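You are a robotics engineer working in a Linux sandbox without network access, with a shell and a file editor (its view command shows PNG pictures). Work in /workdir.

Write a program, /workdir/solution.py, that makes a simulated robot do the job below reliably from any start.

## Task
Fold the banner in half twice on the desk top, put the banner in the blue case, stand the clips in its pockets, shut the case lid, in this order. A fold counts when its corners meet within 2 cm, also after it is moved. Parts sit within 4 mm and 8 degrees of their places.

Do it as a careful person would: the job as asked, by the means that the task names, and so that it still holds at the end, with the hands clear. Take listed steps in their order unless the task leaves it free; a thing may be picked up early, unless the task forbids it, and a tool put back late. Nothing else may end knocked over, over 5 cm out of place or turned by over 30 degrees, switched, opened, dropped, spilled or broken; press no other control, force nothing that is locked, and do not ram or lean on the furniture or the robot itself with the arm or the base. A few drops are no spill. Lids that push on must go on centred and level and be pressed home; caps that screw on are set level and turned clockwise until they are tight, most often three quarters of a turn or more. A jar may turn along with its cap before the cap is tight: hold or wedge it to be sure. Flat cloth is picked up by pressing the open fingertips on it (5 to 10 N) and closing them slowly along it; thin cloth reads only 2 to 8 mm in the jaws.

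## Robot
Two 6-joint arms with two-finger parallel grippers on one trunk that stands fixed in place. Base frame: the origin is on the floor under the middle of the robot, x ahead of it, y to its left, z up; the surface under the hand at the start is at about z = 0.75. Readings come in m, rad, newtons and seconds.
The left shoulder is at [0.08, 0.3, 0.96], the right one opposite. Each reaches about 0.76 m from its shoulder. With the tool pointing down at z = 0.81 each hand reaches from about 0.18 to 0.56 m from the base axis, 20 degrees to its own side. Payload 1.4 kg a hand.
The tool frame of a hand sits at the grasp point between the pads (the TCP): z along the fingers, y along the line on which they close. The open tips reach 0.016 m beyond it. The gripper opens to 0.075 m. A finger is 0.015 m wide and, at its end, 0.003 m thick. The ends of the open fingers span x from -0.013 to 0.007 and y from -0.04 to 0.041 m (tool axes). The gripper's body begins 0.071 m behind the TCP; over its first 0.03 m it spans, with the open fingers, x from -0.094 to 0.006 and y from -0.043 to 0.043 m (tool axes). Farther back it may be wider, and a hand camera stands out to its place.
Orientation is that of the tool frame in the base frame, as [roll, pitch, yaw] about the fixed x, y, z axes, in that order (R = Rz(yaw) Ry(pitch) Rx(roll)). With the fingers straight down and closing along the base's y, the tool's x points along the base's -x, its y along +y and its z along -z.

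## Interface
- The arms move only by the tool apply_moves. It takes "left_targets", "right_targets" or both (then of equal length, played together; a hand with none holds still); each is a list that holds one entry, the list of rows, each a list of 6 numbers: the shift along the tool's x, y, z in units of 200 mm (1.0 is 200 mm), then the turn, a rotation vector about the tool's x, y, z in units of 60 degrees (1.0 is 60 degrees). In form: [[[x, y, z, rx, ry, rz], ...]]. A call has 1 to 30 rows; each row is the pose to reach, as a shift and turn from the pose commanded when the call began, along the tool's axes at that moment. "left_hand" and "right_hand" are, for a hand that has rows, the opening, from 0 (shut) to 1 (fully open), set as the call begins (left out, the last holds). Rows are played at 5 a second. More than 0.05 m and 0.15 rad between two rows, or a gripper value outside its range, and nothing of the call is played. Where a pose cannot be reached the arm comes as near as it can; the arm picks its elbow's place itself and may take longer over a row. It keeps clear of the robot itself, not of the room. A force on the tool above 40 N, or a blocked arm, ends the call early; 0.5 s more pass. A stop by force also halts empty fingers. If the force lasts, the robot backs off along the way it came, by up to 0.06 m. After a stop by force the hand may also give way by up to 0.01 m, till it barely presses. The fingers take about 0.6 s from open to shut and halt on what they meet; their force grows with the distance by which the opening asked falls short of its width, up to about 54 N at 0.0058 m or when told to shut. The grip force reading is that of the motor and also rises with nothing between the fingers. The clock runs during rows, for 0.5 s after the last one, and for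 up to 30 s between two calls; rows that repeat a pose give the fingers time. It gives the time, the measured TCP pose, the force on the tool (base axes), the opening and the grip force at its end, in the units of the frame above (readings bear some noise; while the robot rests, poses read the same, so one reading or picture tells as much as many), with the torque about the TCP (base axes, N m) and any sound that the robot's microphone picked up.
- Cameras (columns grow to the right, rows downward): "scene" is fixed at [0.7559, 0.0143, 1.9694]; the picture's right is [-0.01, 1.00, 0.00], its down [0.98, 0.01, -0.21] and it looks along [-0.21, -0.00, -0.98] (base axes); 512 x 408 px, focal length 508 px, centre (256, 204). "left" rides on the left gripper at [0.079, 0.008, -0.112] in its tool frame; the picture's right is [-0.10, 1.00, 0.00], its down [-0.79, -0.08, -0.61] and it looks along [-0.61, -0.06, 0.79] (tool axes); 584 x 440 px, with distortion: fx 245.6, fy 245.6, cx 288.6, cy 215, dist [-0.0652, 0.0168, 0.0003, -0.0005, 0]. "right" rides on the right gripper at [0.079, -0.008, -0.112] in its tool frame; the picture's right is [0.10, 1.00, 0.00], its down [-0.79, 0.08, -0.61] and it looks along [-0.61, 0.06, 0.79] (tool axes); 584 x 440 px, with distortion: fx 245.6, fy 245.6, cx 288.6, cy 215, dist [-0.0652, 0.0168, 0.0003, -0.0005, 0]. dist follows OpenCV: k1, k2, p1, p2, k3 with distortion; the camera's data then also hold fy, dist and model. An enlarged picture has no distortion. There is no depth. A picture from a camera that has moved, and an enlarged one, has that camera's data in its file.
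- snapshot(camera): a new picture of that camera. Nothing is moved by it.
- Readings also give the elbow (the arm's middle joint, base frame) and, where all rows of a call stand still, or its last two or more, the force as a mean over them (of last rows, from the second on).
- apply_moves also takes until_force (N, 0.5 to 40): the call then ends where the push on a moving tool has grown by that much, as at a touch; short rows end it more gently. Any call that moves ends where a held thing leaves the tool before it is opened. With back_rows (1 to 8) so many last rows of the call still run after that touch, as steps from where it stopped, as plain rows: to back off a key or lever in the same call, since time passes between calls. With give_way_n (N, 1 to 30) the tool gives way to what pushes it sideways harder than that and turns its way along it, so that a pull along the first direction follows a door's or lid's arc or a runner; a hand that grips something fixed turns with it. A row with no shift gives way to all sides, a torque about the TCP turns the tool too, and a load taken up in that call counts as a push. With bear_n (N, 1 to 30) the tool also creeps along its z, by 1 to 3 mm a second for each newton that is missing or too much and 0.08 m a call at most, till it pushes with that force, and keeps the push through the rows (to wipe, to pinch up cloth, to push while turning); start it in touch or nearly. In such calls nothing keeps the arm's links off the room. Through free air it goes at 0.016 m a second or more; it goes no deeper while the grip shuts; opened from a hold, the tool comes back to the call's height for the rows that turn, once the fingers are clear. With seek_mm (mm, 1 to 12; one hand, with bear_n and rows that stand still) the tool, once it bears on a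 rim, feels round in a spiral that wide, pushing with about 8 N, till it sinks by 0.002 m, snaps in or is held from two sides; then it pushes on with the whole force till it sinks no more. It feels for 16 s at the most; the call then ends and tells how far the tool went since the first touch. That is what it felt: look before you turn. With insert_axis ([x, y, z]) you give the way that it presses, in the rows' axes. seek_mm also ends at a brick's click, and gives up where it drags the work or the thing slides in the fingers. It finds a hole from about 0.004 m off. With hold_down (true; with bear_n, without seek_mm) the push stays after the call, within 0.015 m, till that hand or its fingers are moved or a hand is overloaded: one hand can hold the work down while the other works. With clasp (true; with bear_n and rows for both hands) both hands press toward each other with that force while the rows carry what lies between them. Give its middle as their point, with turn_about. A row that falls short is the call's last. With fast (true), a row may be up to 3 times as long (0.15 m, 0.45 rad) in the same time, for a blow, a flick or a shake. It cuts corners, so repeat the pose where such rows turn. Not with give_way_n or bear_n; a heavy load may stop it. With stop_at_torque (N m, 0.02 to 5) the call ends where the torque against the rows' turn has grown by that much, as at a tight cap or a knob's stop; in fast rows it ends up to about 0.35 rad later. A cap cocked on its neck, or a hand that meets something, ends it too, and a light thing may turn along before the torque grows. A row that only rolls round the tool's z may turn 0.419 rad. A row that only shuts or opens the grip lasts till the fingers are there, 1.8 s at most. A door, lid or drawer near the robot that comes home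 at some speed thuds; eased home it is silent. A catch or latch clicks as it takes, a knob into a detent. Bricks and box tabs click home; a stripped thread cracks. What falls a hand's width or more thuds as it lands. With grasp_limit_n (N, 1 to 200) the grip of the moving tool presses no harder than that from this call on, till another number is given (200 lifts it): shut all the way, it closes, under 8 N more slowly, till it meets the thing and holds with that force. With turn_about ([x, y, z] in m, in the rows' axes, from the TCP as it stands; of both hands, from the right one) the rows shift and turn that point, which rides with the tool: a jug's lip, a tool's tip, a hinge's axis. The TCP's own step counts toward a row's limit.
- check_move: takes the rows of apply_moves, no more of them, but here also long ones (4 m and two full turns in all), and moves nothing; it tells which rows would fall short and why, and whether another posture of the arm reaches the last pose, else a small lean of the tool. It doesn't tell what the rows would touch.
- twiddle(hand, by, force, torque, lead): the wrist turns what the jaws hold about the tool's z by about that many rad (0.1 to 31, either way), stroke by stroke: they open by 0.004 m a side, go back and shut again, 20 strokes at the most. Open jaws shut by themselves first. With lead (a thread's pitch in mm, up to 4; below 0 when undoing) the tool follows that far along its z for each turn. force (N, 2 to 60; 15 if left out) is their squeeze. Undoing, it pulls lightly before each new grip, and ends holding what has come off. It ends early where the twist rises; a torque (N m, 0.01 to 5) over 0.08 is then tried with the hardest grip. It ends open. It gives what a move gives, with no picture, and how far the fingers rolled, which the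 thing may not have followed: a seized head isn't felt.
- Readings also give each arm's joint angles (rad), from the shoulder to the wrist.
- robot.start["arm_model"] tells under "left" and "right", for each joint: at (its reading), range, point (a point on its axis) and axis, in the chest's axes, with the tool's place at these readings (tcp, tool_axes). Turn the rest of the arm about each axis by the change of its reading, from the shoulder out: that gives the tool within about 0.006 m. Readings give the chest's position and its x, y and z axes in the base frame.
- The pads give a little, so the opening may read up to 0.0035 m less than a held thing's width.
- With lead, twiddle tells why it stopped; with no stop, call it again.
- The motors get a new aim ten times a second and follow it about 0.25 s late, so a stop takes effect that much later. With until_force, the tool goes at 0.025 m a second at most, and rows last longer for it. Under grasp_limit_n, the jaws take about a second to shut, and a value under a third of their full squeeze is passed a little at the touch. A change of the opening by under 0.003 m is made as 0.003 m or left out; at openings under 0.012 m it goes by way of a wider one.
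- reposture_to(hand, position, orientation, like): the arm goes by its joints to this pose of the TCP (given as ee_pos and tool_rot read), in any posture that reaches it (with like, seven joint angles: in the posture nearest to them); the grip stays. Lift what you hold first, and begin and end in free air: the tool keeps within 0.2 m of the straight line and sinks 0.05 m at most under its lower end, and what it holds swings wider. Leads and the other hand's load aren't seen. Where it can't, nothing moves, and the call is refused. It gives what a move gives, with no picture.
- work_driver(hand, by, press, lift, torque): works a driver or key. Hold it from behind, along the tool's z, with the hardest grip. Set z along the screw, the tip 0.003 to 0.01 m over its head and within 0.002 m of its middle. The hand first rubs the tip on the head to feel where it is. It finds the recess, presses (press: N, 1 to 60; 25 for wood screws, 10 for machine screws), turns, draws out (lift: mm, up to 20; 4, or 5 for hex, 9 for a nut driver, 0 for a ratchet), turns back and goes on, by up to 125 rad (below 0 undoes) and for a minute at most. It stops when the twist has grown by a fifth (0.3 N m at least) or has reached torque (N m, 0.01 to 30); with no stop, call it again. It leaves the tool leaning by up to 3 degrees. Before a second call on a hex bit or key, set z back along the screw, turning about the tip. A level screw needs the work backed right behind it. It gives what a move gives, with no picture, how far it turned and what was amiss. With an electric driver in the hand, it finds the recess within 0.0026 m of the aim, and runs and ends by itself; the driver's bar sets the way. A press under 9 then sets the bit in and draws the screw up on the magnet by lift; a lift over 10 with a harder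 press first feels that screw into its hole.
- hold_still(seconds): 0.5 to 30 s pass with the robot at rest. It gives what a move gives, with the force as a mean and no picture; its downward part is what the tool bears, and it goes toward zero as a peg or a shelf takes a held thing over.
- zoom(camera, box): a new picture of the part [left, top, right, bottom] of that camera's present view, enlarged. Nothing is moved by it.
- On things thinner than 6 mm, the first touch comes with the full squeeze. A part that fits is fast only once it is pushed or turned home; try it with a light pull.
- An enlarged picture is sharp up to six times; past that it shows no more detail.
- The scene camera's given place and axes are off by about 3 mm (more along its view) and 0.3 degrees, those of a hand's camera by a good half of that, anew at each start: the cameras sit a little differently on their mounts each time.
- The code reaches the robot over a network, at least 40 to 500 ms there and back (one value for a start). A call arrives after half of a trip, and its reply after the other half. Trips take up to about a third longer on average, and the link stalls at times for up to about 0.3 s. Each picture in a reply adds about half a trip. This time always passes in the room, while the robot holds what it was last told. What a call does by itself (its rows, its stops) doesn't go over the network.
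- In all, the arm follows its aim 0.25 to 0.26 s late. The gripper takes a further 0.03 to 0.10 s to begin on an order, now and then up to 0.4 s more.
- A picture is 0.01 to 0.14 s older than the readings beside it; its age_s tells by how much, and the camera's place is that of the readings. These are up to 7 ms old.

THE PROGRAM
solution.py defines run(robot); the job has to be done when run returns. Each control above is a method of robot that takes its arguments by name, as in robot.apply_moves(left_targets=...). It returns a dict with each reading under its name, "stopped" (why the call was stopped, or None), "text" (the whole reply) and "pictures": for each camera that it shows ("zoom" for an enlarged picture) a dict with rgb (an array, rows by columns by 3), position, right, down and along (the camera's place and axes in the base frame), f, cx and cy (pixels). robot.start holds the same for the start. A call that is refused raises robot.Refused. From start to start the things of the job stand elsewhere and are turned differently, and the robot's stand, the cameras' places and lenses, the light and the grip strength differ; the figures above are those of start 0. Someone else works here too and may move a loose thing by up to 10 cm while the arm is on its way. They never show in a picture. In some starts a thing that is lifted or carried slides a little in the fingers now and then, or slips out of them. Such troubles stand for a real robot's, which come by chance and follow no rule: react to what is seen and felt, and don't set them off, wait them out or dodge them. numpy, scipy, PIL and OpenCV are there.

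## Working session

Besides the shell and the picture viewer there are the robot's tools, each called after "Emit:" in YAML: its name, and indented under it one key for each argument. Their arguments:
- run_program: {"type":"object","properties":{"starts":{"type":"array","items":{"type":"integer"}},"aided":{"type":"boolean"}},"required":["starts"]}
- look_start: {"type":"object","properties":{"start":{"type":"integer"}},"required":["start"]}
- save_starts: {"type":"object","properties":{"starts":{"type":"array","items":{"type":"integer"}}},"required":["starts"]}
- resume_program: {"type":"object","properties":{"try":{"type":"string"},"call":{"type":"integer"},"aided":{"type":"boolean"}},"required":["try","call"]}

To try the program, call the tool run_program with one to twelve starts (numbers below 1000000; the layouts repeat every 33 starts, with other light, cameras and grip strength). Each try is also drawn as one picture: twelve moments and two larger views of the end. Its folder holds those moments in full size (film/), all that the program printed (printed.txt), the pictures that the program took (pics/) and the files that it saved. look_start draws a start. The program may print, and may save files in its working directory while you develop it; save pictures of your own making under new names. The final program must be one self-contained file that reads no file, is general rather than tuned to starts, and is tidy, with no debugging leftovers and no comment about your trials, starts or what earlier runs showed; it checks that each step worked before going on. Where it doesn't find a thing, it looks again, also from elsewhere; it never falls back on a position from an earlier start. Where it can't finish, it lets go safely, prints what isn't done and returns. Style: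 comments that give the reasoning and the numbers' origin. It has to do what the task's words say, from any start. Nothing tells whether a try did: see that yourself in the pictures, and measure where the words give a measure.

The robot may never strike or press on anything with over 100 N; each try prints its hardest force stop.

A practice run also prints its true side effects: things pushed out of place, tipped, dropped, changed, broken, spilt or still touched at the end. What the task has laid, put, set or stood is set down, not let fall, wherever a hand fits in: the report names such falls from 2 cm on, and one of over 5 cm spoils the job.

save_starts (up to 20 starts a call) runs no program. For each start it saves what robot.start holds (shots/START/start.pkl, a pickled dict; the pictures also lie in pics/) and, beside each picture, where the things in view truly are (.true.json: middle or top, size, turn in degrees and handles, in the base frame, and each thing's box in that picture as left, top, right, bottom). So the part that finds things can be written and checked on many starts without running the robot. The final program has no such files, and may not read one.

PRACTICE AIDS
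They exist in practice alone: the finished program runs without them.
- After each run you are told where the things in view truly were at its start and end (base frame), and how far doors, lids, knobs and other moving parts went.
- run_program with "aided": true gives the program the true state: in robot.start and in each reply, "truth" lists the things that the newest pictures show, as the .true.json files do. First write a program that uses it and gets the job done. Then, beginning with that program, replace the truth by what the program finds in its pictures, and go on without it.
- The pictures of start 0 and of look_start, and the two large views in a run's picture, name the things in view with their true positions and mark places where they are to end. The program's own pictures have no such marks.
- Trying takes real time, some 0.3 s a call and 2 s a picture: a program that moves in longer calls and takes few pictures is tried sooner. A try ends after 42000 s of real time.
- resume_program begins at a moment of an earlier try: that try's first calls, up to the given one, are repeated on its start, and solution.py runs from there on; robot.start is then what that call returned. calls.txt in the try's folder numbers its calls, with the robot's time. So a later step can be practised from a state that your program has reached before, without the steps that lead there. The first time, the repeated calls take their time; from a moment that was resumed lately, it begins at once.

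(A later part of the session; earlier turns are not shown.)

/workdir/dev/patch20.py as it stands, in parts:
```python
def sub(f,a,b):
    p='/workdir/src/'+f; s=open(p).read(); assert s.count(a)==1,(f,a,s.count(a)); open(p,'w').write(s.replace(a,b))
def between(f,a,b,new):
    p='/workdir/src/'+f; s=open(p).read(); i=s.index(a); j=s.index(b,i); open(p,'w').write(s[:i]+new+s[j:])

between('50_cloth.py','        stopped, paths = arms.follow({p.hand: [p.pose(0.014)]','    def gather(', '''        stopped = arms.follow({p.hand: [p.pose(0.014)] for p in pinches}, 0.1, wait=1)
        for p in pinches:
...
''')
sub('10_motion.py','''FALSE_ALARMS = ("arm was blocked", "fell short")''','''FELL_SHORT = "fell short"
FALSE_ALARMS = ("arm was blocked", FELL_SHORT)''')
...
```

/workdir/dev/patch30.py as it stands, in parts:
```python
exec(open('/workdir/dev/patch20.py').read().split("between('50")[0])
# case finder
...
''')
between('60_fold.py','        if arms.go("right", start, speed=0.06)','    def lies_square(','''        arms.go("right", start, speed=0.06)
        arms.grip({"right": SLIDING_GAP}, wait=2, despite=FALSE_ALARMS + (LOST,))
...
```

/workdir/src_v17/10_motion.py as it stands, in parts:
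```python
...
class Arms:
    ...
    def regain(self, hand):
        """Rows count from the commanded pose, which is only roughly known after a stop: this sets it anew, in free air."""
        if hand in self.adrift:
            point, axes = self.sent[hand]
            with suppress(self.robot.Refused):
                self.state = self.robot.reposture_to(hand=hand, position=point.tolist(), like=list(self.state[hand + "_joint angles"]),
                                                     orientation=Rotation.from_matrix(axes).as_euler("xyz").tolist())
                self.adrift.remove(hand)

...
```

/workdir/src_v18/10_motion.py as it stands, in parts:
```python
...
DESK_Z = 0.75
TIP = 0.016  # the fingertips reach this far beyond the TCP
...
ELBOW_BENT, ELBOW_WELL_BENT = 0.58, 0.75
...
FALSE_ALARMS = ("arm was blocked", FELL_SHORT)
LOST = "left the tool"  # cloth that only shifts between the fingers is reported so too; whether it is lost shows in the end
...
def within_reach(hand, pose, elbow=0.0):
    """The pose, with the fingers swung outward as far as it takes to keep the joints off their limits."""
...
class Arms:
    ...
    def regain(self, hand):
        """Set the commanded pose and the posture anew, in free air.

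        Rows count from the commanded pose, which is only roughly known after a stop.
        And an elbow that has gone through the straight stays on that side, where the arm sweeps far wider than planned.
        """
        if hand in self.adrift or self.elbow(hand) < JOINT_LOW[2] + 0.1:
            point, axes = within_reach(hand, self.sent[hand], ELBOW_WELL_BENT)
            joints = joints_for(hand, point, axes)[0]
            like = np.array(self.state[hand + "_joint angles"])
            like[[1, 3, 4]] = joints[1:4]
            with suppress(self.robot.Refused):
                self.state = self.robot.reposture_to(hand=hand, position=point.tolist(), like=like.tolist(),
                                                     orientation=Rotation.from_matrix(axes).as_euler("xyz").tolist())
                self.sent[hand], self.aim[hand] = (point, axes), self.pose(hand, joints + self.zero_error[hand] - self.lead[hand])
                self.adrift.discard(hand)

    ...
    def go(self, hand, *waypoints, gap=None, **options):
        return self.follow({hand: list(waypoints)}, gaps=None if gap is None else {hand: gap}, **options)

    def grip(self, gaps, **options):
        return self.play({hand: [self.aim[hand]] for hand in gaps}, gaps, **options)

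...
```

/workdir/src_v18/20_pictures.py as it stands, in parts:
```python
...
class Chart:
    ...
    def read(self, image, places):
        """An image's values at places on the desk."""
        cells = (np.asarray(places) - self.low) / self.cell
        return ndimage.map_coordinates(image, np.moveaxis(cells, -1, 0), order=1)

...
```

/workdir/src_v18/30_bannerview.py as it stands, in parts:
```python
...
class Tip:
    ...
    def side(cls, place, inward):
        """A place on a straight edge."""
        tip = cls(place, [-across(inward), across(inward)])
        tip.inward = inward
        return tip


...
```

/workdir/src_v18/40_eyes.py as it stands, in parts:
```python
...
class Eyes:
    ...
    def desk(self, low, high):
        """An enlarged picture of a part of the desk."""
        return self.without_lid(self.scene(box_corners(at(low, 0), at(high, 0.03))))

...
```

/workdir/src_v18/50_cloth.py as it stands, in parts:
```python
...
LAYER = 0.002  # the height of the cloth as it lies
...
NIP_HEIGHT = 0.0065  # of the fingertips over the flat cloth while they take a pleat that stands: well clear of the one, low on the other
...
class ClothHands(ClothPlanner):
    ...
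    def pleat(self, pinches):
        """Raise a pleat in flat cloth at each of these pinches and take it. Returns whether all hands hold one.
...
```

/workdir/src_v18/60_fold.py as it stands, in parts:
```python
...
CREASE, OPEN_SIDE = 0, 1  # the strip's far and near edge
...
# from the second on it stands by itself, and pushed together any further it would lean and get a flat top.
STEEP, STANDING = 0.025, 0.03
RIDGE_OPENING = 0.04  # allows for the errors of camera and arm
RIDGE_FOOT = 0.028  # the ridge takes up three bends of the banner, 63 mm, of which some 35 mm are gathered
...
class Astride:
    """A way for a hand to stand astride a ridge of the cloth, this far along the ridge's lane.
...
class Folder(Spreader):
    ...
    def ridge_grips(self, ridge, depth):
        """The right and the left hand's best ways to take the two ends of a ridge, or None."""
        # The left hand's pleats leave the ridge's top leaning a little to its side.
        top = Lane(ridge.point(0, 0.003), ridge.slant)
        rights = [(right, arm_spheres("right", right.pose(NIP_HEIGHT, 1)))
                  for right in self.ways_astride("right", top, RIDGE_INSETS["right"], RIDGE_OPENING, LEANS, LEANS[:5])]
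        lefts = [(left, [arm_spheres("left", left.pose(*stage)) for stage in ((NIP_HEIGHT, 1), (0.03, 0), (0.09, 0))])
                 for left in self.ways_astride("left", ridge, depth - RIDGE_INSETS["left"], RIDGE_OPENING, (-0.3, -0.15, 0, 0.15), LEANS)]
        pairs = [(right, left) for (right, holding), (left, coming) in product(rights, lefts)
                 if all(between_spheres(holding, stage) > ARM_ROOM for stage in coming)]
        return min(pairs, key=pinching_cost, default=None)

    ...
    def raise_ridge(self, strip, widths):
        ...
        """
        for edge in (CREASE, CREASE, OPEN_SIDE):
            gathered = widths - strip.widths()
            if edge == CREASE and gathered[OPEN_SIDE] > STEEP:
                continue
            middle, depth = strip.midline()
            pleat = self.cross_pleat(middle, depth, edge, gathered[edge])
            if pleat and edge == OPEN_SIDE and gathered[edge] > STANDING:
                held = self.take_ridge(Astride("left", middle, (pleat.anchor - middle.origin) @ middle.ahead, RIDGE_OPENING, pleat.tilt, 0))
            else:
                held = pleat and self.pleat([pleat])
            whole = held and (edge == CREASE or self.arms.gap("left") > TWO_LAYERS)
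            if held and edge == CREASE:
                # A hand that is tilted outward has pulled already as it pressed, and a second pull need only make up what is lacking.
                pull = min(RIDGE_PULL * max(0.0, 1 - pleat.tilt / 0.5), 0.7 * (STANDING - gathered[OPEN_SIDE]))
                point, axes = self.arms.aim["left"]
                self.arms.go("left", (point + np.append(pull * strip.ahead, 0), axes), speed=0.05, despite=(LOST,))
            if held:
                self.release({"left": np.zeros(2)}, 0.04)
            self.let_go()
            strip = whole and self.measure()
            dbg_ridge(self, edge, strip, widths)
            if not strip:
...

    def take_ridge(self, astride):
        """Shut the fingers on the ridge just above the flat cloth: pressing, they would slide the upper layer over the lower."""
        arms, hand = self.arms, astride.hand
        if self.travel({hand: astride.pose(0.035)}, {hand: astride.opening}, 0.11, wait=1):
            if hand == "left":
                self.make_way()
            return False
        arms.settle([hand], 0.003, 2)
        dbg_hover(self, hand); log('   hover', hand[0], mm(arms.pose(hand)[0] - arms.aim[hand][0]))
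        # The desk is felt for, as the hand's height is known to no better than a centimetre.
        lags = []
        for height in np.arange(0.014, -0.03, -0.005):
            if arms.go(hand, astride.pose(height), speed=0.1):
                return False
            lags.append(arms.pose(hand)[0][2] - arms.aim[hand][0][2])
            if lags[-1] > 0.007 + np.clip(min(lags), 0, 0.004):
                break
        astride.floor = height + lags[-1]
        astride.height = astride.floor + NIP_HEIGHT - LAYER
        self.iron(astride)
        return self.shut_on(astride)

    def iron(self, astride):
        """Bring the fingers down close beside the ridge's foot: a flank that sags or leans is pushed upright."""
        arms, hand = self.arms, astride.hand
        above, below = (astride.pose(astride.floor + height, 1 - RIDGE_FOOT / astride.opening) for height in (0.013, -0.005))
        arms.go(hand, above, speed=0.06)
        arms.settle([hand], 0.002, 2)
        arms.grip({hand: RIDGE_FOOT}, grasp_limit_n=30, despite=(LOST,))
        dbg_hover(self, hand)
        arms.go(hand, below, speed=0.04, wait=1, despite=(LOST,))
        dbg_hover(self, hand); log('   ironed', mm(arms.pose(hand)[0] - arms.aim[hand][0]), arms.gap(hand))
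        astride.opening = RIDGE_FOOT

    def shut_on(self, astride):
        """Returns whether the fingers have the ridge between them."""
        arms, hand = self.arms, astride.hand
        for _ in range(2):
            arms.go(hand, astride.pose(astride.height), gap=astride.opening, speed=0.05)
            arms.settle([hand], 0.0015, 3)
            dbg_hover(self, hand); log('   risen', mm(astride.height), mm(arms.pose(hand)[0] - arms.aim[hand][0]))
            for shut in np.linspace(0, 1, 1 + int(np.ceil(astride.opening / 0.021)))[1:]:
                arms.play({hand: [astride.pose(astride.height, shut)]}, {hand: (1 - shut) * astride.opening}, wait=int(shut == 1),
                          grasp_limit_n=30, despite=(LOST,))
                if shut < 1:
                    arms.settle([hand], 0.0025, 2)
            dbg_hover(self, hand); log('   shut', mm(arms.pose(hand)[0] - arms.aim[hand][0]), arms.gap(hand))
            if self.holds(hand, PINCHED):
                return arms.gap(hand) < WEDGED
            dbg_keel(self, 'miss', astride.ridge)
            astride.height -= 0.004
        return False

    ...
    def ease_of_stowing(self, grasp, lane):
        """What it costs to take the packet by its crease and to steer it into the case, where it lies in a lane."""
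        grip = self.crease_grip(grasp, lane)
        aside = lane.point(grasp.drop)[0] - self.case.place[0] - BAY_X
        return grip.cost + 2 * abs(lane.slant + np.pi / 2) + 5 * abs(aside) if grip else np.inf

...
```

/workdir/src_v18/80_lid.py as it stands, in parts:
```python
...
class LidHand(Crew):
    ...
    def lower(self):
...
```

```bash
cd /workdir; for r in 030 035 040 043 046 048 050 051 052 053 054 055; do n=$(ls -d runs/${r}_start* 2>/dev/null | wc -l); echo -n "$r n=$n: "; for f in runs/${r}_start*/log.txt; do tail -n1 $f 2>/dev/null | sed -E 's/^\[([0-9.]+)\|([0-9]+)\].*/\1 \2/' | awk '$1>0{printf "%.0f:%.1f ", $1, $2/$1}'; done; echo; done 2>/dev/null
cat > dev/patch31.py <<'EOF'
exec(open('/workdir/dev/patch20.py').read().split("between('50")[0])
sub('60_fold.py','STEEP, STANDING = 0.025, 0.03','STEEP, STANDING = 0.025, 0.033')
sub('60_fold.py','0.7 * (STANDING - gathered[OPEN_SIDE]))','0.7 * (STEEP + 0.005 - gathered[OPEN_SIDE]))')
sub('60_fold.py','''                held = self.take_ridge(Astride("left", middle, (pleat.anchor - middle.origin) @ middle.ahead, RIDGE_OPENING, pleat.tilt, 0))
''','''                astride = Astride("left", middle, (pleat.anchor - middle.origin) @ middle.ahead, RIDGE_OPENING, pleat.tilt, 0)
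                held = self.lower_astride(astride) and self.iron(astride) and self.shut_on(astride)
''')
between('60_fold.py','    def take_ridge(','        arms, hand = self.arms, astride.hand','''    def lower_astride(self, astride):
        """Bring the open fingers down on both sides of the ridge till they feel the desk. Returns whether they got there."""
''')
between('60_fold.py','        astride.floor = height + lags[-1]','        arms, hand = self.arms, astride.hand\n        above','''        astride.floor = height + lags[-1]
        astride.height = astride.floor + NIP_HEIGHT
        return True

    def take_ridge(self, astride):
        """Shut the fingers on the ridge just above the flat cloth: pressing, they would slide the upper layer over the lower."""
        return self.lower_astride(astride) and self.shut_on(astride)

    def iron(self, astride):
        """Bring the fingers down close beside a hump, whose flat top then rises to a peak. Returns whether they got there."""
''')
between('60_fold.py','        arms.go(hand, below, speed=0.04','    def shut_on(','''        astride.opening, astride.height = RIDGE_FOOT, astride.height - LAYER
        return not arms.go(hand, below, speed=0.04, wait=1, despite=FALSE_ALARMS + (LOST,))

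''')
sub('60_fold.py','ridge.point(0, 0.003)','ridge.point(0, 0.006)')
sub('60_fold.py',"# The left hand's pleats leave the ridge's top leaning a little to its side.","# The right hand's camera shows the ridge's near end this much to the left of the outline's middle.")
sub('60_fold.py','''        return grip.cost + 2 * abs(lane.slant + np.pi / 2) + 5 * abs(aside) if grip else np.inf''','''        # Farther out, the left arm is stretched low over the right wrist, and the robot may reckon them too near each other.
        beyond = max(lane.origin[0] - 0.41, 0)
        return grip.cost + 2 * abs(lane.slant + np.pi / 2) + 5 * abs(aside) + 20 * beyond if grip else np.inf''')
sub('10_motion.py','''            point, axes = within_reach(hand, self.sent[hand], ELBOW_WELL_BENT)
''','''            point, axes = self.sent[hand]
            # The tool may sink by 5 cm on the way.
            point, axes = within_reach(hand, (np.maximum(point, [-1, -1, DESK_Z + TIP + 0.06]), axes), ELBOW_WELL_BENT)
''')
EOF
python3 dev/patch31.py; cat src/20_pictures.py src/27_models.py | cut -c1-200 | head -190
```

```text
030 n=12: 498:8.9 500:8.9 500:11.0 496:9.3 498:9.0 497:10.6 499:9.1 497:9.9 497:10.6 499:10.0 499:8.4 499:10.3 
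035 n=1: 317:0.9 
040 n=1: 444:2.5 
043 n=1: 375:1.9 
046 n=12: 797:7.4 800:8.1 799:8.5 797:9.2 794:7.9 799:8.9 800:8.5 357:7.5 800:7.1 800:8.9 799:6.9 796:8.8 
048 n=12: 1097:7.8 1099:7.3 1098:7.4 1100:8.2 1099:7.7 1099:7.8 1097:8.5 1099:8.1 1098:8.0 1099:7.6 1099:8.0 1079:6.7 
050 n=1: 414:3.7 
051 n=12: 796:8.1 794:6.9 800:7.1 800:8.3 800:7.5 796:8.4 799:8.4 663:6.7 798:7.8 799:6.3 799:7.0 798:7.0 
052 n=0: 
053 n=12: 765:7.4 515:6.1 1064:6.6 1299:7.1 1096:6.6 1298:6.6 1298:7.2 1298:6.7 1295:7.4 1088:5.3 1297:7.3 1297:7.1 
054 n=12: 1298:7.5 1297:7.9 788:6.5 1299:8.6 1300:7.6 1300:7.5 1057:2.6 1298:8.1 1296:8.0 908:7.0 1289:7.9 1098:6.8 
055 n=12: 759:7.6 757:7.6 758:6.2 759:7.9 760:8.1 759:7.9 755:7.4 756:7.9 759:7.8 760:6.4 757:7.7 758:8.0 
# ---------------------------------------------------------------------------------------------
# Pictures
# ---------------------------------------------------------------------------------------------


class Camera:
    """A picture together with the place that it was taken from."""

    def __init__(self, picture):
        self.rgb = np.asarray(picture["rgb"])
        self.position = np.array(picture["position"], float)
        self.axes = np.array([picture["right"], picture["down"], picture["along"]], float).T
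        self.focal = np.array([picture["f"], picture.get("fy", picture["f"])], float)
        # The given centre counts from the picture's corner, the pixel indices from a pixel's middle.
        self.centre = np.array([picture["cx"], picture["cy"]], float) - 0.5
        self.lens = np.array(picture.get("dist", np.zeros(5)), float)

    def moved(self, change, pivot):
        """This camera shifted by change[:3] and turned about the pivot by change[3:]."""
        camera, spin = copy(self), turn(change[3:])
        camera.position, camera.axes = pivot + spin @ (self.position - pivot) + change[:3], spin @ self.axes
        return camera

    def pixels(self, points):
        local = (np.asarray(points) - self.position) @ self.axes
        depth = np.maximum(local[..., 2], 1e-3)
        x, y = np.clip(local[..., 0] / depth, -3, 3), np.clip(local[..., 1] / depth, -3, 3)
        k1, k2, p1, p2, k3 = self.lens
        r2 = x * x + y * y
        radial = 1 + r2 * (k1 + r2 * (k2 + r2 * k3))
        bent = np.stack([x * radial + 2 * p1 * x * y + p2 * (r2 + 2 * x * x),
                         y * radial + p1 * (r2 + 2 * y * y) + 2 * p2 * x * y], -1)
        return bent * self.focal + self.centre

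    def rays(self, pixels):
        flat = ((np.asarray(pixels, float) - self.centre) / self.focal).reshape(-1, 1, 2)
        straight = cv2.undistortPoints(flat, np.eye(3), self.lens).reshape(-1, 2)
        return np.column_stack([straight, np.ones(len(straight))]) @ self.axes.T

    def on_plane(self, pixels, height):
        rays = self.rays(pixels)
        reach = (DESK_Z + height - self.position[2]) / np.minimum(rays[:, 2], -1e-3)
        return (self.position + rays * reach[:, None])[:, :2]

    def sample(self, image, points, outside=0):
        """The values of an image of this camera where the points (an array of rows and columns) show."""
        where = self.pixels(points).astype(np.float32)
        return cv2.remap(image, where[..., 0], where[..., 1], cv2.INTER_LINEAR, borderValue=(outside,) * 4)


def tints(rgb):
    """Logarithmic red-to-green and blue-to-green ratios, which shadows leave alone, and the brightness."""
    logs = np.log(cv2.GaussianBlur(rgb.astype(np.float32), (0, 0), 0.6) + 6)
    return logs[..., 0] - logs[..., 1], logs[..., 2] - logs[..., 1], logs.mean(-1)


def purpleness(rgb):
    """About 0.55 on the banner's ground, 0.15 on its print and near 0 on desk, robot, case and clips."""
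    red, blue, _ = tints(rgb)
    return np.where(blue > -0.05, 0.55 * blue + 0.83 * red, np.minimum(0.55 * blue + 0.83 * red, 0)).astype(np.float32)


def blueness(rgb):
    """1 on the case, about a half on the banner and 0 on the desk, grey things and clips."""
    red, blue, _ = tints(rgb)
    return np.clip((blue - red - 0.1) / 0.7, 0, 1)


def orangeness(rgb):
    """1 on the clips and 0 on the desk, whose red tints were measured as over 0.4 and under 0.19; 0 on the banner."""
    red, blue, _ = tints(rgb)
    return np.clip((red - 0.14) / 0.3, 0, 1) * np.clip((0.05 - blue) / 0.25, 0, 1)


def disc(radius):
    return cv2.getStructuringElement(cv2.MORPH_ELLIPSE, (2 * radius + 1, 2 * radius + 1))


def covered(rgb):
    """The pixels of banner and clips, and those next to them."""
    return cv2.dilate(((purpleness(rgb) > 0.3) | (orangeness(rgb) > 0.5)).astype(np.uint8), disc(3)) > 0


def fill_hull(mask, pixels):
    cv2.fillConvexPoly(mask, cv2.convexHull(np.clip(pixels, -4000, 4000).round().astype(np.int32)), 1)


def box_corners(low, high):
    return np.array(list(product(*zip(low, high))))


class Chart:
    """A level rectangle over the desk as a grid of cells: rows run along x, columns along y."""

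    def __init__(self, low, high, height=0.0, cell=0.001):
        self.low, self.cell = np.array(low, float), cell
        x, y = (np.arange(low[k], high[k], cell) for k in (0, 1))
        self.points = np.stack([*np.meshgrid(x, y, indexing="ij"), np.full((len(x), len(y)), DESK_Z + height)], -1)

    def read(self, image, places):
        """An image's values at places on the desk."""
        cells = (np.asarray(places) - self.low) / self.cell
        return ndimage.map_coordinates(image, np.moveaxis(cells, -1, 0), order=1)

    def outline(self, mask):
        """The longest outline in a mask, counterclockwise on the desk."""
        contours, _ = cv2.findContours(mask.astype(np.uint8), cv2.RETR_EXTERNAL, cv2.CHAIN_APPROX_NONE)
        line = self.low + max(contours, key=len)[:, 0, ::-1] * self.cell
        return line if cv2.contourArea(line.astype(np.float32), True) > 0 else line[::-1]
# ---------------------------------------------------------------------------------------------
# The case and the clips
# ---------------------------------------------------------------------------------------------

# The case's own frame lies on the desk under its middle, with x toward the hinge.
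# The sizes were measured by fitting these boxes to pictures from many sides.
CASE_HALF, CASE_INSIDE, CASE_RIM, CASE_FLOOR = 0.1277, 0.125, 0.044, 0.004
FRAME_TOP, DIVIDER_X = 0.015, (-0.0675, -0.0625)
BAY_X = (DIVIDER_X[1] + CASE_INSIDE) / 2  # the middle of the banner's part of the case
POCKET_X, POCKET_YS, POCKET_HALF = -0.0962, (-0.09, -0.03, 0.03, 0.09), (0.0137, 0.0212)
HINGE = np.array([0.131, 0.0, 0.046])
LID_OPEN, LID_LENGTH = np.radians(105), 0.258
TAB_END, TAB_HALF = 0.28, 0.03
CLIP_HALF, CLIP_HEIGHT, CLIP_WALL = (0.02, 0.0125), 0.03, 0.004


def case_body():
    """Floor, divider, walls, rounded corners and the grey frame. The pockets' edges show at the frame's top."""
    outer, inner, end, foot = CASE_HALF, CASE_INSIDE, 0.122, 0.004
    boxes = [([-inner, -inner, 0.003], [inner, inner, CASE_FLOOR], 1),
             ([DIVIDER_X[0], -inner, foot], [DIVIDER_X[1], inner, FRAME_TOP + 0.002], 1)]
    for near, far in ((-outer, -inner), (inner, outer)):
        boxes += [([near, -end, foot], [far, end, CASE_RIM], 1), ([-end, near, foot], [end, far, CASE_RIM], 1)]
    for x, y in product((-0.124, 0.124), repeat=2):
        boxes.append(([x - 0.0022, y - 0.0022, foot], [x + 0.0022, y + 0.0022, CASE_RIM], 1))
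    front, back = POCKET_X - POCKET_HALF[0], POCKET_X + POCKET_HALF[0]
    for near, far in ((-inner, front), (back, DIVIDER_X[0])):
        boxes.append(([near, -inner, CASE_FLOOR], [far, inner, FRAME_TOP], 0))
    cuts = [-inner] + [y + side * POCKET_HALF[1] for y in POCKET_YS for side in (-1, 1)] + [inner]
    boxes += [([front, cuts[k], CASE_FLOOR], [back, cuts[k + 1], FRAME_TOP], k % 2) for k in range(len(cuts) - 1)]
    return Solid.of(boxes, 0.007)


CASE_BODY = case_body()
# The lid as it lies when shut, seen from the hinge.
CASE_LID = Solid.of([([-LID_LENGTH, -0.1272, -0.002], [-0.001, 0.1272, 0.002], 1)], 0.007)


class Case:
    """Where the case stands and how far its lid is open."""

    def __init__(self, x, y, yaw, lid=LID_OPEN):
        self.place, self.yaw, self.lid = np.array([x, y]), yaw, lid

    def point(self, local):
        return at(self.place, 0) + np.asarray(local) @ yawed(self.yaw).T

    def local(self, points):
        return (np.asarray(points) - at(self.place, 0)) @ yawed(self.yaw)

    def solid(self):
        return (CASE_BODY + CASE_LID.placed(HINGE, turn([0, self.lid, 0]))).placed(at(self.place, 0), yawed(self.yaw))

    def on_lid(self, radius, y=0.0, above=0.0):
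        """The point of the lid this far from the hinge."""
        return self.point(HINGE + turn([0, self.lid, 0]) @ [-radius, y, above])

    def clearance(self, hand, pose, walls=True):
        """How far the arm stays from the lid, and from the case's body."""
        middles, radii = arm_spheres(hand, pose)
        local = self.local(middles)
        from_hinge = (local - HINGE) @ turn([0, self.lid, 0])
        beyond = [np.abs(from_hinge + [TAB_END / 2, 0, 0]) - [TAB_END / 2, CASE_HALF, 0.004]]
        if walls:
            beyond.append(np.abs(local) - [CASE_HALF, CASE_HALF, CASE_RIM])
        return float((np.linalg.norm(np.maximum(beyond, 0), axis=-1) - radii).min())


# A clip is a channel that is open upward and at its ends; its frame lies under its middle, x along it.
CLIP = Solid.of([([-CLIP_HALF[0], near, 0], [CLIP_HALF[0], far, top], 1) for near, far, top in (
    (-CLIP_HALF[1], CLIP_WALL - CLIP_HALF[1], CLIP_HEIGHT), (CLIP_HALF[1] - CLIP_WALL, CLIP_HALF[1], CLIP_HEIGHT),
    (CLIP_WALL - CLIP_HALF[1], CLIP_HALF[1] - CLIP_WALL, CLIP_WALL))], 0.003)
```

```bash
cd /workdir; cat src/70_clips.py src/80_lid.py
```

```text
# ---------------------------------------------------------------------------------------------
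# The clips
# ---------------------------------------------------------------------------------------------

CLIP_GRIP_HEIGHT = 0.016  # of the fingertips over the clip's foot: they stay above the pockets' frame
CLIP_HOVER = 0.045  # from here the hand camera sees all of the clip past the fingers
CLIP_PACE = 0.25  # a clip that slips out at this speed is too slow to topple
# A pocket leaves 1.2 mm a side and the arm hits a place to about 2 mm, so the clip goes in leaning, one corner first.
# Across and along the pocket: the lean, how far from the far walls the corner enters, how far past them the hand aims.
POCKET_LEAN, POCKET_ENTRY, POCKET_OVER = np.array([0.2, 0.16]), 0.005, np.array([0.007, 0.01])
POCKET_PRESS = 0.003  # the hand aims this far under what the clip rides on


class Hold:
    """A way for a hand to hold a clip: the hand's yaw and tilt, and the clip's yaw against the hand's."""

    def __init__(self, hand, yaw, tilt, twist, opening):
        self.hand, self.yaw, self.tilt, self.twist, self.opening = hand, yaw, tilt, twist, opening
        self.high = 0.0  # how much higher than planned the fingers took it

    def pose(self, place, yaw, rise=0.0):
        """The hand's pose when the held clip stands at a place. Tilted fingers reach a little past its middle."""
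        axes = tool(yaw, self.tilt)
        past, lower = (0.006 * self.tilt, 0.004) if self.tilt else (-0.003, 0.0)
        return at(place + past * heading(yaw), CLIP_GRIP_HEIGHT - lower + rise) - TIP * axes[:, 2], axes


class PocketView:
    """A pocket and the held clip as one picture shows both, so that the errors of arm and camera drop out.

    The seat is the shift of the clip's foot from the TCP and its turn, in the tool's axes.
    """

    def __init__(self, floor, axes, seat):
        self.floor, self.axes, self.seat = floor, axes, seat

    def foot(self, pose):
        """Where the clip's foot is against the pocket's floor when the hand has this pose."""
        return (pose[0] + pose[1] @ self.seat[:3] - self.floor) @ self.axes

    def pose(self, yaw, shift, height, lean=(0, 0)):
        """The hand's pose with the clip's foot this far from the pocket's floor, and its top leaning that way."""
        axes = self.axes @ turn(np.append(across(lean), 0)) @ tool(yaw) @ turn(-self.seat[3:])
        return self.floor + self.axes @ np.append(shift, height) - axes @ self.seat[:3], axes


class ClipHands(Crew):
    """Picks clips up, moves them about the desk and stands them in the pockets."""

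    def __init__(self, arms, eyes):
        super().__init__(arms, eyes)
        self.others, self.cloth = [], np.zeros((0, 2))  # the clips and the points of the banner that a hand has to keep off

    def survey(self, count):
        """The clips on the desk; if the scene camera shows fewer than so many, the hands' cameras look too."""
        self.park()
        clips = self.eyes.clips()
        for camera in self.other_views() if len(clips) < count else ():
            clips += [new for new in self.eyes.clips(camera)
                      if new.match > 0.6 and all(norm(new.place - clip.place) > 0.035 for clip in clips)]
            if len(clips) >= count:
                break
        return clips

    def room(self, hand, pose, opening):
        """How far fingers, gripper and camera stay from the case and from what lies on the desk, taken as 35 mm high."""
        fingers = [[x, side * (opening / 2 + 0.006), 0.008, 0.007] for side in (-1, 1) for x in (-0.008, 0.003)]
        spheres = np.vstack([fingers, HAND_SPHERES[[0, 1, 2, 3, 8, 9]]])
        middles = pose[0] + spheres[:, :3] @ pose[1].T
        things = np.vstack([self.cloth] + [other.solid().edges()[0][:, :2] for other in self.others])
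        level = np.linalg.norm(middles[:, None, :2] - things, axis=-1).min(1, initial=1)
        gaps = np.hypot(level, np.maximum(middles[:, 2] - DESK_Z - 0.035, 0)) - spheres[:, 3]
        return min(gaps.min(), self.case.clearance(hand, pose), off_trunk(hand, pose))

    def hold_for(self, hand, clip, then=None):
        """The best way to take a clip, with which the hand can also stand it at the place then; None if there is none.

        The right hand takes it as the pockets need it: upright and across its width.
        """
        out, best, least = outward(hand, clip.place), None, np.inf
        ways = product(range(4), (0, -0.25, 0.25, -0.5, 0.5), np.arange(0, 0.91, 0.1))
        for quarter, off, tilt in ways if hand == "left" else product((0, 2), [0], [0]):
            yaw = out + wrap(clip.yaw + quarter * np.pi / 2 + off - out)
            cost = 1.2 * (quarter % 2) + 4 * abs(off) + 2 * tilt + 0.3 * abs(yaw - out)
            if cost > least or abs(yaw - out) > MOST_TWIST:
                continue
            width = 2 * (CLIP_HALF[0] * abs(np.sin(yaw - clip.yaw)) + CLIP_HALF[1] * abs(np.cos(yaw - clip.yaw)))
            hold = Hold(hand, yaw, tilt, quarter * np.pi / 2, width + (0.01 if clip.foot > 0 else 0.018))
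            poses = [hold.pose(clip.place, yaw)] + ([] if then is None else [hold.pose(then, outward(hand, then))])
            if min(joint_room(hand, *pose, elbow=0) for pose in poses) > 0.05:
                cost += 200 * max(0.0, 0.008 - self.room(hand, poses[0], hold.opening)) - 4 * min(joint_room(hand, *poses[0]) - 0.1, 0)
                if cost < least:
                    best, least = hold, cost
        return best

    def sight(self, hand, clip):
        """The clip nearest to an expected one as the hand's camera shows it, or None."""
        camera = self.eyes.from_hand(hand)
        patches = [patch for patch in orange_patches(camera) if norm(patch[0] - clip.place) < 0.15]
        if not patches:
            return None
        _, mask = min(patches, key=lambda patch: norm(patch[0] - clip.place))
        seen = min(fit_clips(camera, mask, clip.foot, 0.005), key=lambda seen: norm(seen.place - clip.place))
        log('sight', hand[0], mm(seen.place - clip.place), round(np.degrees(seen.yaw)), 'foot', mm(seen.foot), round(seen.match, 2))
        return seen if seen.match > 0.45 else None

    def pick(self, hand, clip, then=None):
        """Returns the hold, or None if the clip wasn't got. It may have been moved meanwhile, so the hand looks first."""
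        arms = self.arms
        for _ in range(3):
            self.others = [other for other in self.others if norm(other.place - clip.place) > 0.022]
            hold = self.hold_for(hand, clip, then)
            if hold is None:
                return None
            self.travel({hand: within_reach(hand, hold.pose(clip.place, hold.yaw, CLIP_HOVER))}, {hand: hold.opening}, wait=1)
            seen = self.sight(hand, clip)
            if seen is None:
                return None
            turned = wrap(seen.yaw - clip.yaw, np.pi)
            if norm(seen.place - clip.place) < 0.02 and abs(turned) < 0.25:
                break
            clip = Clip(*seen.place, seen.yaw, clip.foot)
        else:
            return None
        hold.yaw += turned
        arms.go(hand, within_reach(hand, hold.pose(seen.place, hold.yaw, seen.foot + 0.025)), speed=0.1, wait=1)
        lag = (arms.aim[hand][0] - arms.pose(hand)[0])[:2]
        arms.go(hand, hold.pose(seen.place + lag, hold.yaw, seen.foot), speed=0.06)
        log('pick', hand[0], mm(seen.place), 'yaw', round(np.degrees(hold.yaw)), 'tilt', round(hold.tilt, 1), 'twist', round(hold.twist, 1), 'off', mm(arms.pose(hand)[0] - hold.pose(seen.place, hold.yaw, seen.foot)[0]))
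        arms.grip({hand: 0.0}, grasp_limit_n=30)
        hold.high = arms.pose(hand)[0][2] - hold.pose(seen.place, hold.yaw, seen.foot)[0][2]
        log('gap', arms.gap(hand))
        if self.has_clip(hand):
            return hold
        arms.grip({hand: hold.opening})
        return None

    def has_clip(self, hand):
        return 0.019 < self.arms.gap(hand) < 0.05

    def put(self, hold, place, yaw):
        """Stand the held clip on the desk, with the hand at the given yaw. Returns whether it came along."""
        arms, hand = self.arms, hold.hand
        if self.travel({hand: within_reach(hand, hold.pose(place, yaw, 0.02))}, height=0.09, pace=CLIP_PACE):
            arms.grip({hand: 0.0})
        if not self.has_clip(hand):
            return False
        # Aiming a little into the desk, the soft arm makes sure that the clip stands before the fingers open.
        arms.go(hand, within_reach(hand, hold.pose(place, yaw, 0.012)), hold.pose(place, yaw, hold.high - 0.005), speed=[0.15, 0.05])
        log('put', hand[0], mm(place), 'off', mm(arms.pose(hand)[0] - hold.pose(place, yaw, hold.high)[0]), arms.state[hand + '_force'])
        arms.grip({hand: hold.opening})
        arms.go(hand, within_reach(hand, hold.pose(place, yaw, 0.04)), speed=0.12)
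        return True

    def clear_lane(self, draw_heap_from):
        """Move the clips that stand where the banner has to be spread into a row at the desk top's left end."""
        side, drawn = self.eyes.first_case.place[1], 0

        def off_cloth(clip):
            return np.linalg.norm(self.cloth - clip.place, axis=1).min(initial=1)

        for _ in range(9):
            clips, view = self.survey(len(POCKET_YS)), self.eyes.banner()
            self.cloth = np.vstack([view.line[::5], view.chart.points[::8, ::8, :2][view.mask[::8, ::8] & view.found]])
            inside = [clip for clip in clips if clip.place[1] < side + 0.72 and (clip.place[0] < self.edge + 0.4 or off_cloth(clip) < 0.05)]
            if not inside:
                break
            clip = max(inside, key=lambda clip: clip.place[1] - clip.place[0])
            # Where the heap lies against a clip, the fingers would take both.
            if off_cloth(clip) < CLIP_HALF[1] + 0.002 and view.area < 0.4 * LONG * SHORT and drawn < 2:
                draw_heap_from(clip.place, view)
                drawn += 1
                continue
            self.others = [other for other in clips if other is not clip]
            spots = [np.array([self.edge + x, side + y]) for y in (0.785, 0.86) for x in np.arange(0.045, 0.34, 0.01)]
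            spot = next(spot for spot in spots if all(norm(spot - other.place) > 0.068 for other in self.others))
            hold = self.pick("left", clip, spot)
            if hold:
                self.put(hold, spot, outward("left", spot))
        self.cloth = self.cloth[:0]

    def set_out(self, hold):
        """Stand the held clip where the right hand can take it upright. Returns it, or None if it was lost."""
        best, least = None, np.inf
        for x, y in product(np.arange(0.05, 0.3, 0.02), np.arange(0.21, 0.6, 0.02)):
            place = np.array([self.edge + x, self.case.place[1] + y])
            cost = max(norm(place - ARM_ROOT["right"]) - 0.42, 0) * 20 + norm(place - ARM_ROOT[hold.hand])
            if cost < least and all(norm(place - other.place) > 0.085 for other in self.others):
                # Its length is to point toward the right arm, as far as the hand's yaw allows.
                out = outward(hold.hand, place)
                yaw = out + np.clip(wrap(outward("right", place) + hold.twist - out, np.pi), hold.tilt - 1.3, 1.3 - hold.tilt)
                pose = hold.pose(place, yaw)
                if joint_room(hold.hand, *pose) > 0.1 and self.room(hold.hand, pose, hold.opening) > 0.01:
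                    best, least = (place, yaw), cost
        return Clip(*best[0], best[1] - hold.twist) if self.put(hold, *best) else None

    def view_pocket(self, pocket, seat):
        """What the right hand's camera shows of a pocket and the held clip, or None."""
        camera, (point, axes) = self.eyes.from_hand("right"), self.arms.pose("right")
        case = self.eyes.case_from("right", camera)
        if case is None:
            return None
        screen = CASE_BODY.placed(*case).as_screen()
        seat, _, match = fit_edges(lambda v: (CLIP.placed(point + axes @ v[:3], axes @ turn(v[3:]) @ POINTING_DOWN) + screen, camera),
                                   seat, [0.003, 0.002, 0.002, 0.01, 0.04, 0.01], orangeness(camera.rgb), (14, 7, 4, 3), camera.hidden)
        view = PocketView(case[0] + case[1] @ [POCKET_X, pocket, CASE_FLOOR], case[1], seat)
        log('  seat', (seat[:3] * 1000).round(1), np.degrees(seat[3:]).round(1), round(match, 2), 'off', mm(view.foot((point, axes))))
        dbg_pocket(self, pocket)
        return view if match > 0.35 else None

    def insert(self, hold, pocket, yaw):
        """Stand the clip that the right hand holds in a pocket; yaw is the hand's against the case. Returns whether it is in."""
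        arms = self.arms
        seat = np.array([-0.003, 0, TIP + CLIP_GRIP_HEIGHT + hold.high, 0, 0, 0])
        above = self.case.point([POCKET_X, pocket, seat[2] + CASE_RIM + 0.012]), tool(self.case.yaw + yaw)
        if self.travel({"right": above}, height=0.095, wait=1, pace=CLIP_PACE):
            return False
        view = self.view_pocket(pocket, seat)
        # Leaning away from the case's near wall and toward its middle keeps the fingers off the walls.
        way, half = np.array([1.0, -np.sign(pocket)]), np.array(CLIP_HALF[::-1])
        lean, entry, over = POCKET_LEAN * way, -POCKET_ENTRY * way, POCKET_OVER * way
        # The foot's heights at which the low corner is on the floor, level with the frame, and the high edges rest on the frame.
        down = half @ POCKET_LEAN
        level = down + FRAME_TOP - CASE_FLOOR
        deep, shallow = np.sort(level - (half + POCKET_HALF - POCKET_ENTRY) * POCKET_LEAN)
        # The low corner dips in; sliding on, it meets the pocket's two walls, and the high edges slip off the frame.
        steps = [(entry, shallow, lean), ([over[0], entry[1]], deep, lean), (over * [0.7, 1], deep - 0.002, lean),
                 (0.0012 * way, down, lean), (0 * way, 0, 0 * lean)]
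        for attempt in range(4):
            if view is None:
                return False
            if attempt:
                arms.go("right", view.pose(yaw, [0, 0], level + 0.015), speed=0.06)
            arms.go("right", view.pose(yaw, entry, level + 0.012, lean), view.pose(yaw, entry, level + 0.005, lean), speed=0.04, wait=1)
            view = self.view_pocket(pocket, view.seat)
            if view is None:
                return False
            lag = arms.aim["right"][0] - arms.pose("right")[0]
            for shift, height, leaning in steps:
                point, axes = view.pose(yaw, shift, height - POCKET_PRESS, leaning)
                if arms.go("right", (point + lag, axes), speed=0.025):
                    break
            log('  in', mm(view.foot(arms.pose("right"))), arms.state['right_force'])
            if self.has_clip("right") and view.foot(arms.pose("right"))[2] < 0.004:
                arms.grip({"right": 0.031})
                arms.go("right", raised(arms.aim["right"], 0.05), speed=0.08)
                return True
        return False

    def sees_seated(self, pocket):
        """Whether the camera of the right hand, which is just over a pocket, shows a clip seated in it."""
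        camera = self.eyes.from_hand("right")
        case = self.eyes.case_from("right", camera)
        dbg_pocket(self, pocket)
        return case is not None and seated_in(camera, *case, pocket)

    def stand_clips(self):
        """Each clip goes from the left hand over the desk to the right one, which alone reaches all pockets."""
        served = {}
        for _ in range(12):
            self.park()
            self.locate_case()
            filled, astray = self.eyes.clips_at_case(served)
            # The hand faces the way that its wrist turns most easily, and has the filled pockets behind it.
            side = 1 if outward("right", self.case.point([POCKET_X, 0, 0])) > self.case.yaw else -1
            empty = [pocket for pocket in POCKET_YS[::side] if pocket not in filled]
            if not empty:
                return
            served.pop(empty[0], None)
            self.others = astray or self.survey(len(empty))
            if not self.others:
                raise Trouble("a clip is not to be seen")
            clip = min(self.others, key=lambda clip: norm(clip.place - ARM_ROOT["right"]))
            if not astray and norm(clip.place - ARM_ROOT["right"]) > 0.46:
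                hold = self.pick("left", min(self.others, key=lambda clip: norm(clip.place - ARM_ROOT["left"])))
                clip = hold and self.set_out(hold)
                self.park()
            hold = clip and self.pick("right", clip)
            if hold and self.insert(hold, empty[0], side * np.pi / 2):
                served[empty[0]] = self.sees_seated(empty[0])
            elif hold and self.has_clip("right"):
                self.set_out(hold)
        raise Trouble("not all clips would go into the pockets")
# ---------------------------------------------------------------------------------------------
# The lid
# ---------------------------------------------------------------------------------------------

TAB_GRIP = 0.273  # from the hinge; the fingertips, 12 mm past this, then miss the lid's edge as the tab swings round
MOST_PRESS = 36  # newtons, just under the arm's own force stop


class LidHand(Crew):
    """Takes the tab by its sides, so that it can pivot between the pads, and eases the lid down."""

    def on_tab(self, angle, shift, back=0.0):
        """The right hand's pose with the ends of its pads on the tab, drawn back along the fingers by so much."""
        tab = Case(*self.case.place, self.case.yaw, angle).on_lid(TAB_GRIP) + shift
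        for tilt in np.arange(0.7 * min(angle, 1.0), 1.5, 0.02):
            axes = tool(self.case.yaw, tilt)
            point = tab - axes @ [-0.003, 0, 0.004]
            if joint_room("right", point, axes) > 0.12:
                break
        return point - back * axes[:, 2], axes

    def tab_in(self, camera, angle):
        """The shift from its expected place at which a picture shows the tab's end, with the lid at this angle; or None."""
        case, near = Case(*self.case.place, self.case.yaw, angle), np.zeros(camera.rgb.shape[:2], np.uint8)
        corners = product((LID_LENGTH - 0.015, TAB_END + 0.03), (-2 * TAB_HALF, 2 * TAB_HALF))
        fill_hull(near, camera.pixels([case.on_lid(*corner) for corner in corners]))
        red, blue, _ = tints(camera.rgb)
        # Red over blue measures under 0.4 on the desk and, as it shines, 0.7 to 1.7 on the tab, which fills a sixth of this patch.
        near = (near > 0) & ~camera.hidden
        least = max(0.5, 0.7 * np.percentile(np.append((red - blue)[near], 0), 92))
        orange = cv2.morphologyEx((near & (red - blue > least)).astype(np.uint8), cv2.MORPH_OPEN, disc(1))
        if orange.sum() < 50:
            return None
        hinge = case.on_lid(0)
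        radial, sideways, normal = (case.on_lid(*step) - hinge for step in np.eye(3))
        rays = camera.rays(np.argwhere(orange)[:, ::-1])
        points = camera.position - hinge + rays * ((hinge - camera.position) @ normal / (rays @ normal))[:, None]
        sides, end = np.percentile(points @ sideways, [1, 99]), np.percentile(points @ radial, 98)
        log('tab', mm(sides), mm(end))
        return sides.mean() * sideways + (end - TAB_END) * radial if abs(np.ptp(sides) - 2 * TAB_HALF) < 0.012 else None

    def take_tab(self):
        """The open fingers leave 7 mm on each side of the tab, so the hand comes to rest and looks twice on its way in.

        Returns the tab's shift if the fingers have it, else None.
        """
        arms, lid, shift = self.arms, self.case.lid, np.zeros(3)
        self.travel({"right": self.on_tab(lid, shift, 0.07)}, {"right": FULL_GAP}, wait=3)
        for back in (0.035, 0.03):
            shift = self.tab_in(self.eyes.from_hand("right"), lid)
            if shift is None:
                return None
            arms.go("right", self.on_tab(lid, shift, back), speed=0.08, wait=1)
            arms.settle(["right"], 0.0015, 3)
        stopped = arms.go("right", self.on_tab(lid, shift), speed=0.05, wait=1)
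        dbg_lid(self, 'at tab', shift)
        if not stopped and norm(arms.pose("right")[0] - arms.aim["right"][0]) < 0.009:
            arms.grip({"right": 0.0}, grasp_limit_n=25)
        return shift if TAB_HALF < arms.gap("right") < 2 * TAB_HALF + 0.006 else None

    def lower(self):
        arms, shift = self.arms, self.take_tab()
        if shift is not None:
            path = [self.on_tab(share * self.case.lid + 0.04, share * shift) for share in np.linspace(1, 0, 19)[1:]]
            arms.go("right", *path, speed=[0.13] * 16 + [0.08] * 2)
            dbg_lid(self, 'down', shift)
        arms.grip({"right": FULL_GAP})
        point, axes = arms.aim["right"]
        arms.go("right", within_reach("right", (point - 0.05 * axes[:, 2], axes)), speed=0.12)

    def press(self, shift):
        """Press the lid home, within the case's outline so that the case doesn't tip. Returns whether it is home."""
        arms, clicks = self.arms, self.arms.clicks
        spot, axes = self.case.point([0.015 - CASE_HALF, 0, HINGE[2] + 0.002 + TIP]) + shift, tool(self.case.yaw)
        self.travel({"right": (spot + UP * 0.04, axes)}, {"right": 0.0}, wait=2)
        for depth in np.arange(0, 0.1, 0.008):
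            stopped = arms.go("right", (spot - UP * depth, axes), speed=0.03)
            log('lid press', mm(depth), mm(arms.pose("right")[0] - spot), arms.state['right_force'], arms.clicks)
            if stopped or arms.clicks > clicks or arms.state["right_force"][2] > MOST_PRESS - 5:
                break
        # Resting on its catch, the lid's edge stands 12 mm higher than when it is home.
        home = arms.clicks > clicks or arms.pose("right")[0][2] < spot[2] + 0.003
        arms.go("right", (spot + UP * 0.05, axes), speed=0.1)
        return home

    def lid_down(self):
        """The tab's shift if the lid is down, which it shows by lying before the case; else None."""
        self.park()
        shift = self.tab_in(self.eyes.scene(self.case.point(box_corners([-0.2, -0.15, 0], [0.15, 0.15, 0.05]))), 0.0)
        # With the lid up, the clips show next to that place.
        return shift if shift is not None and norm(shift) < 0.02 else None

    def shut_lid(self):
        for _ in range(5):
            clicks, shift = self.arms.clicks, self.lid_down()
            if shift is None:
                guesses = [Case(*self.case.place, self.case.yaw, np.radians(angle)) for angle in (85, 95, 105)]
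                if not self.eyes.check_case(*guesses):
                    self.locate_case()
                self.lower()
                shift = self.lid_down()
            if shift is not None:
                self.case.lid = 0.0
                if (self.arms.clicks > clicks or self.press(shift)) and self.lid_down() is not None:
                    return
        raise Trouble("the lid would not shut")
```

```bash
cd /workdir; for r in $(ls runs | cut -c1-3 | sort -u); do n=$(ls -d runs/${r}_start* 2>/dev/null | wc -l); [ $n -lt 12 ] && { echo -n "$r n=$n: "; for f in runs/${r}_start*/log.txt; do tail -n1 $f 2>/dev/null | sed -E 's/^\[([0-9.]+)\|([0-9]+)\].*/\1 \2/' | awk '$1>0{printf "%.0f:%.1f ", $1, $2/$1}'; done; echo; }; done 2>/dev/null | cut -c1-150; sed -n 1,8p runs/050*/log.txt | cut -c1-100; tail -n 3 runs/050*/log.txt | cut -c1-100; for f in runs/053*/log.txt; do awk -F'[][|]' '{t=$2;r=$3} t>0{k=int(t/200); if(!(k in R)){R[k]=r;T[k]=t}} END{for(k=1;k<=6;k++) if(k in R) printf "%.0f-%.0f:%.1f ",R[k-1],R[k],(R[k]-R[k-1])/(T[k]-T[k-1]); print ""}' $f; done
```

```text
004 n=1: 
005 n=1: 
006 n=6: 
007 n=4: 36:8.3 34:8.5 35:6.6 35:8.6 
008 n=2: 
009 n=6: 43:7.5 37:5.1 40:6.9 22:4.6 37:8.3 39:7.2 
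010 n=5: 2:5.3 2:4.2 2:5.0 2:4.4 2:4.4 
011 n=3: 43:2.3 40:2.3 33:2.4 
012 n=4: 164:5.7 185:6.4 138:5.4 
014 n=1: 122:7.0 
015 n=1: 114:5.4 
017 n=1: 
018 n=1: 290:3.2 
019 n=2: 116:2.1 114:2.2 
022 n=4: 1:156.9 1:253.8 2:136.7 1:204.0 
023 n=4: 86:3.4 90:3.3 85:3.4 102:3.1 
027 n=1: 236:4.5 
028 n=1: 242:1.3 
029 n=1: 239:0.9 
032 n=1: 380:8.1 
033 n=1: 411:2.9 
034 n=1: 388:3.0 
035 n=1: 317:0.9 
036 n=1: 374:2.3 
037 n=1: 361:1.6 
038 n=1: 419:2.7 
039 n=1: 392:3.3 
040 n=1: 444:2.5 
041 n=1: 558:3.7 
042 n=1: 370:1.7 
043 n=1: 375:1.9 
044 n=1: 431:3.6 
045 n=1: 489:4.4 
047 n=1: 63:2.8 
049 n=1: 
050 n=1: 414:3.7 
[0|1] restored 381 614.2 278.4
[280.5|8] sheet [300,150] -0.04 w 416 d [256,255,256,256,258] ext [259,416] corners [('4', 91), ('3'
[280.5|8] checkpoint flat_385 385
[280.5|10] plan ([('[458,352]', 86, 0), ('[440,-61]', 88, 0)], '[323,138]') 1.3
[301.2|196] pleat l [458,352] yaw 86 tilt 0.0  press 2,-1,-2 shut 4,-0,-3 risen -2,-1,2 nipped -2,-0
[301.2|201] pleat r [440,-61] yaw 88 tilt 0.0  press -0,2,3 shut 1,1,3 risen 0,1,1 nipped -1,-2,1 ga
[304.8|252]    light [0.0023, 0.0023] again [0.002, 0.002]
[311.2|367]    still [[0,201,-138],[11,203,-138],[23,-211,-135],[13,-205,-135]] span 382
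[412.7|1493]    light [0.0023, 0.0023] again [0.002, 0.002]
[414.4|1522]   keel unfolding [[49,200,90],[-17,211,1],[-16,-198,3],[76,-196,68]] [0.002, 0.002]
[414.4|1522] TIME UP
8-1324:6.5 1324-2670:6.7 2670-4658:9.8 
8-1065:5.2 1065-2414:6.8 
9-1363:6.5 1363-2961:8.2 2961-4396:7.0 4396-5946:8.1 5946-6776:4.2 
9-1294:6.0 1294-2825:8.1 2825-4025:6.1 4025-5499:7.2 5499-6939:7.1 6939-8328:7.1 
8-1212:5.8 1212-2754:8.1 2754-4460:8.3 4460-5998:7.4 5998-6960:5.0 
8-1232:6.0 1232-2664:7.3 2664-4428:8.9 4428-5835:6.9 5835-7171:6.7 7171-8305:5.6 
9-1260:6.2 1260-3053:9.0 3053-4598:7.8 4598-5950:6.7 5950-7577:7.9 7577-8805:6.3 
11-1122:5.5 1122-2545:7.2 2545-3784:6.2 3784-5156:6.5 5156-6484:6.7 6484-7781:6.7 
8-1390:6.8 1390-2794:7.2 2794-4653:9.1 4653-6221:7.6 6221-7523:6.8 7523-8925:7.0 
11-701:3.5 701-2211:7.4 2211-3470:6.2 3470-4943:7.5 4943-5500:2.8 
9-1276:6.1 1276-3000:8.8 3000-4548:7.5 4548-5896:6.9 5896-7328:7.1 7328-8855:7.9 
10-1098:5.4 1098-2647:7.7 2647-4335:8.7 4335-5682:6.6 5682-7094:7.0 7094-8349:6.2 
```

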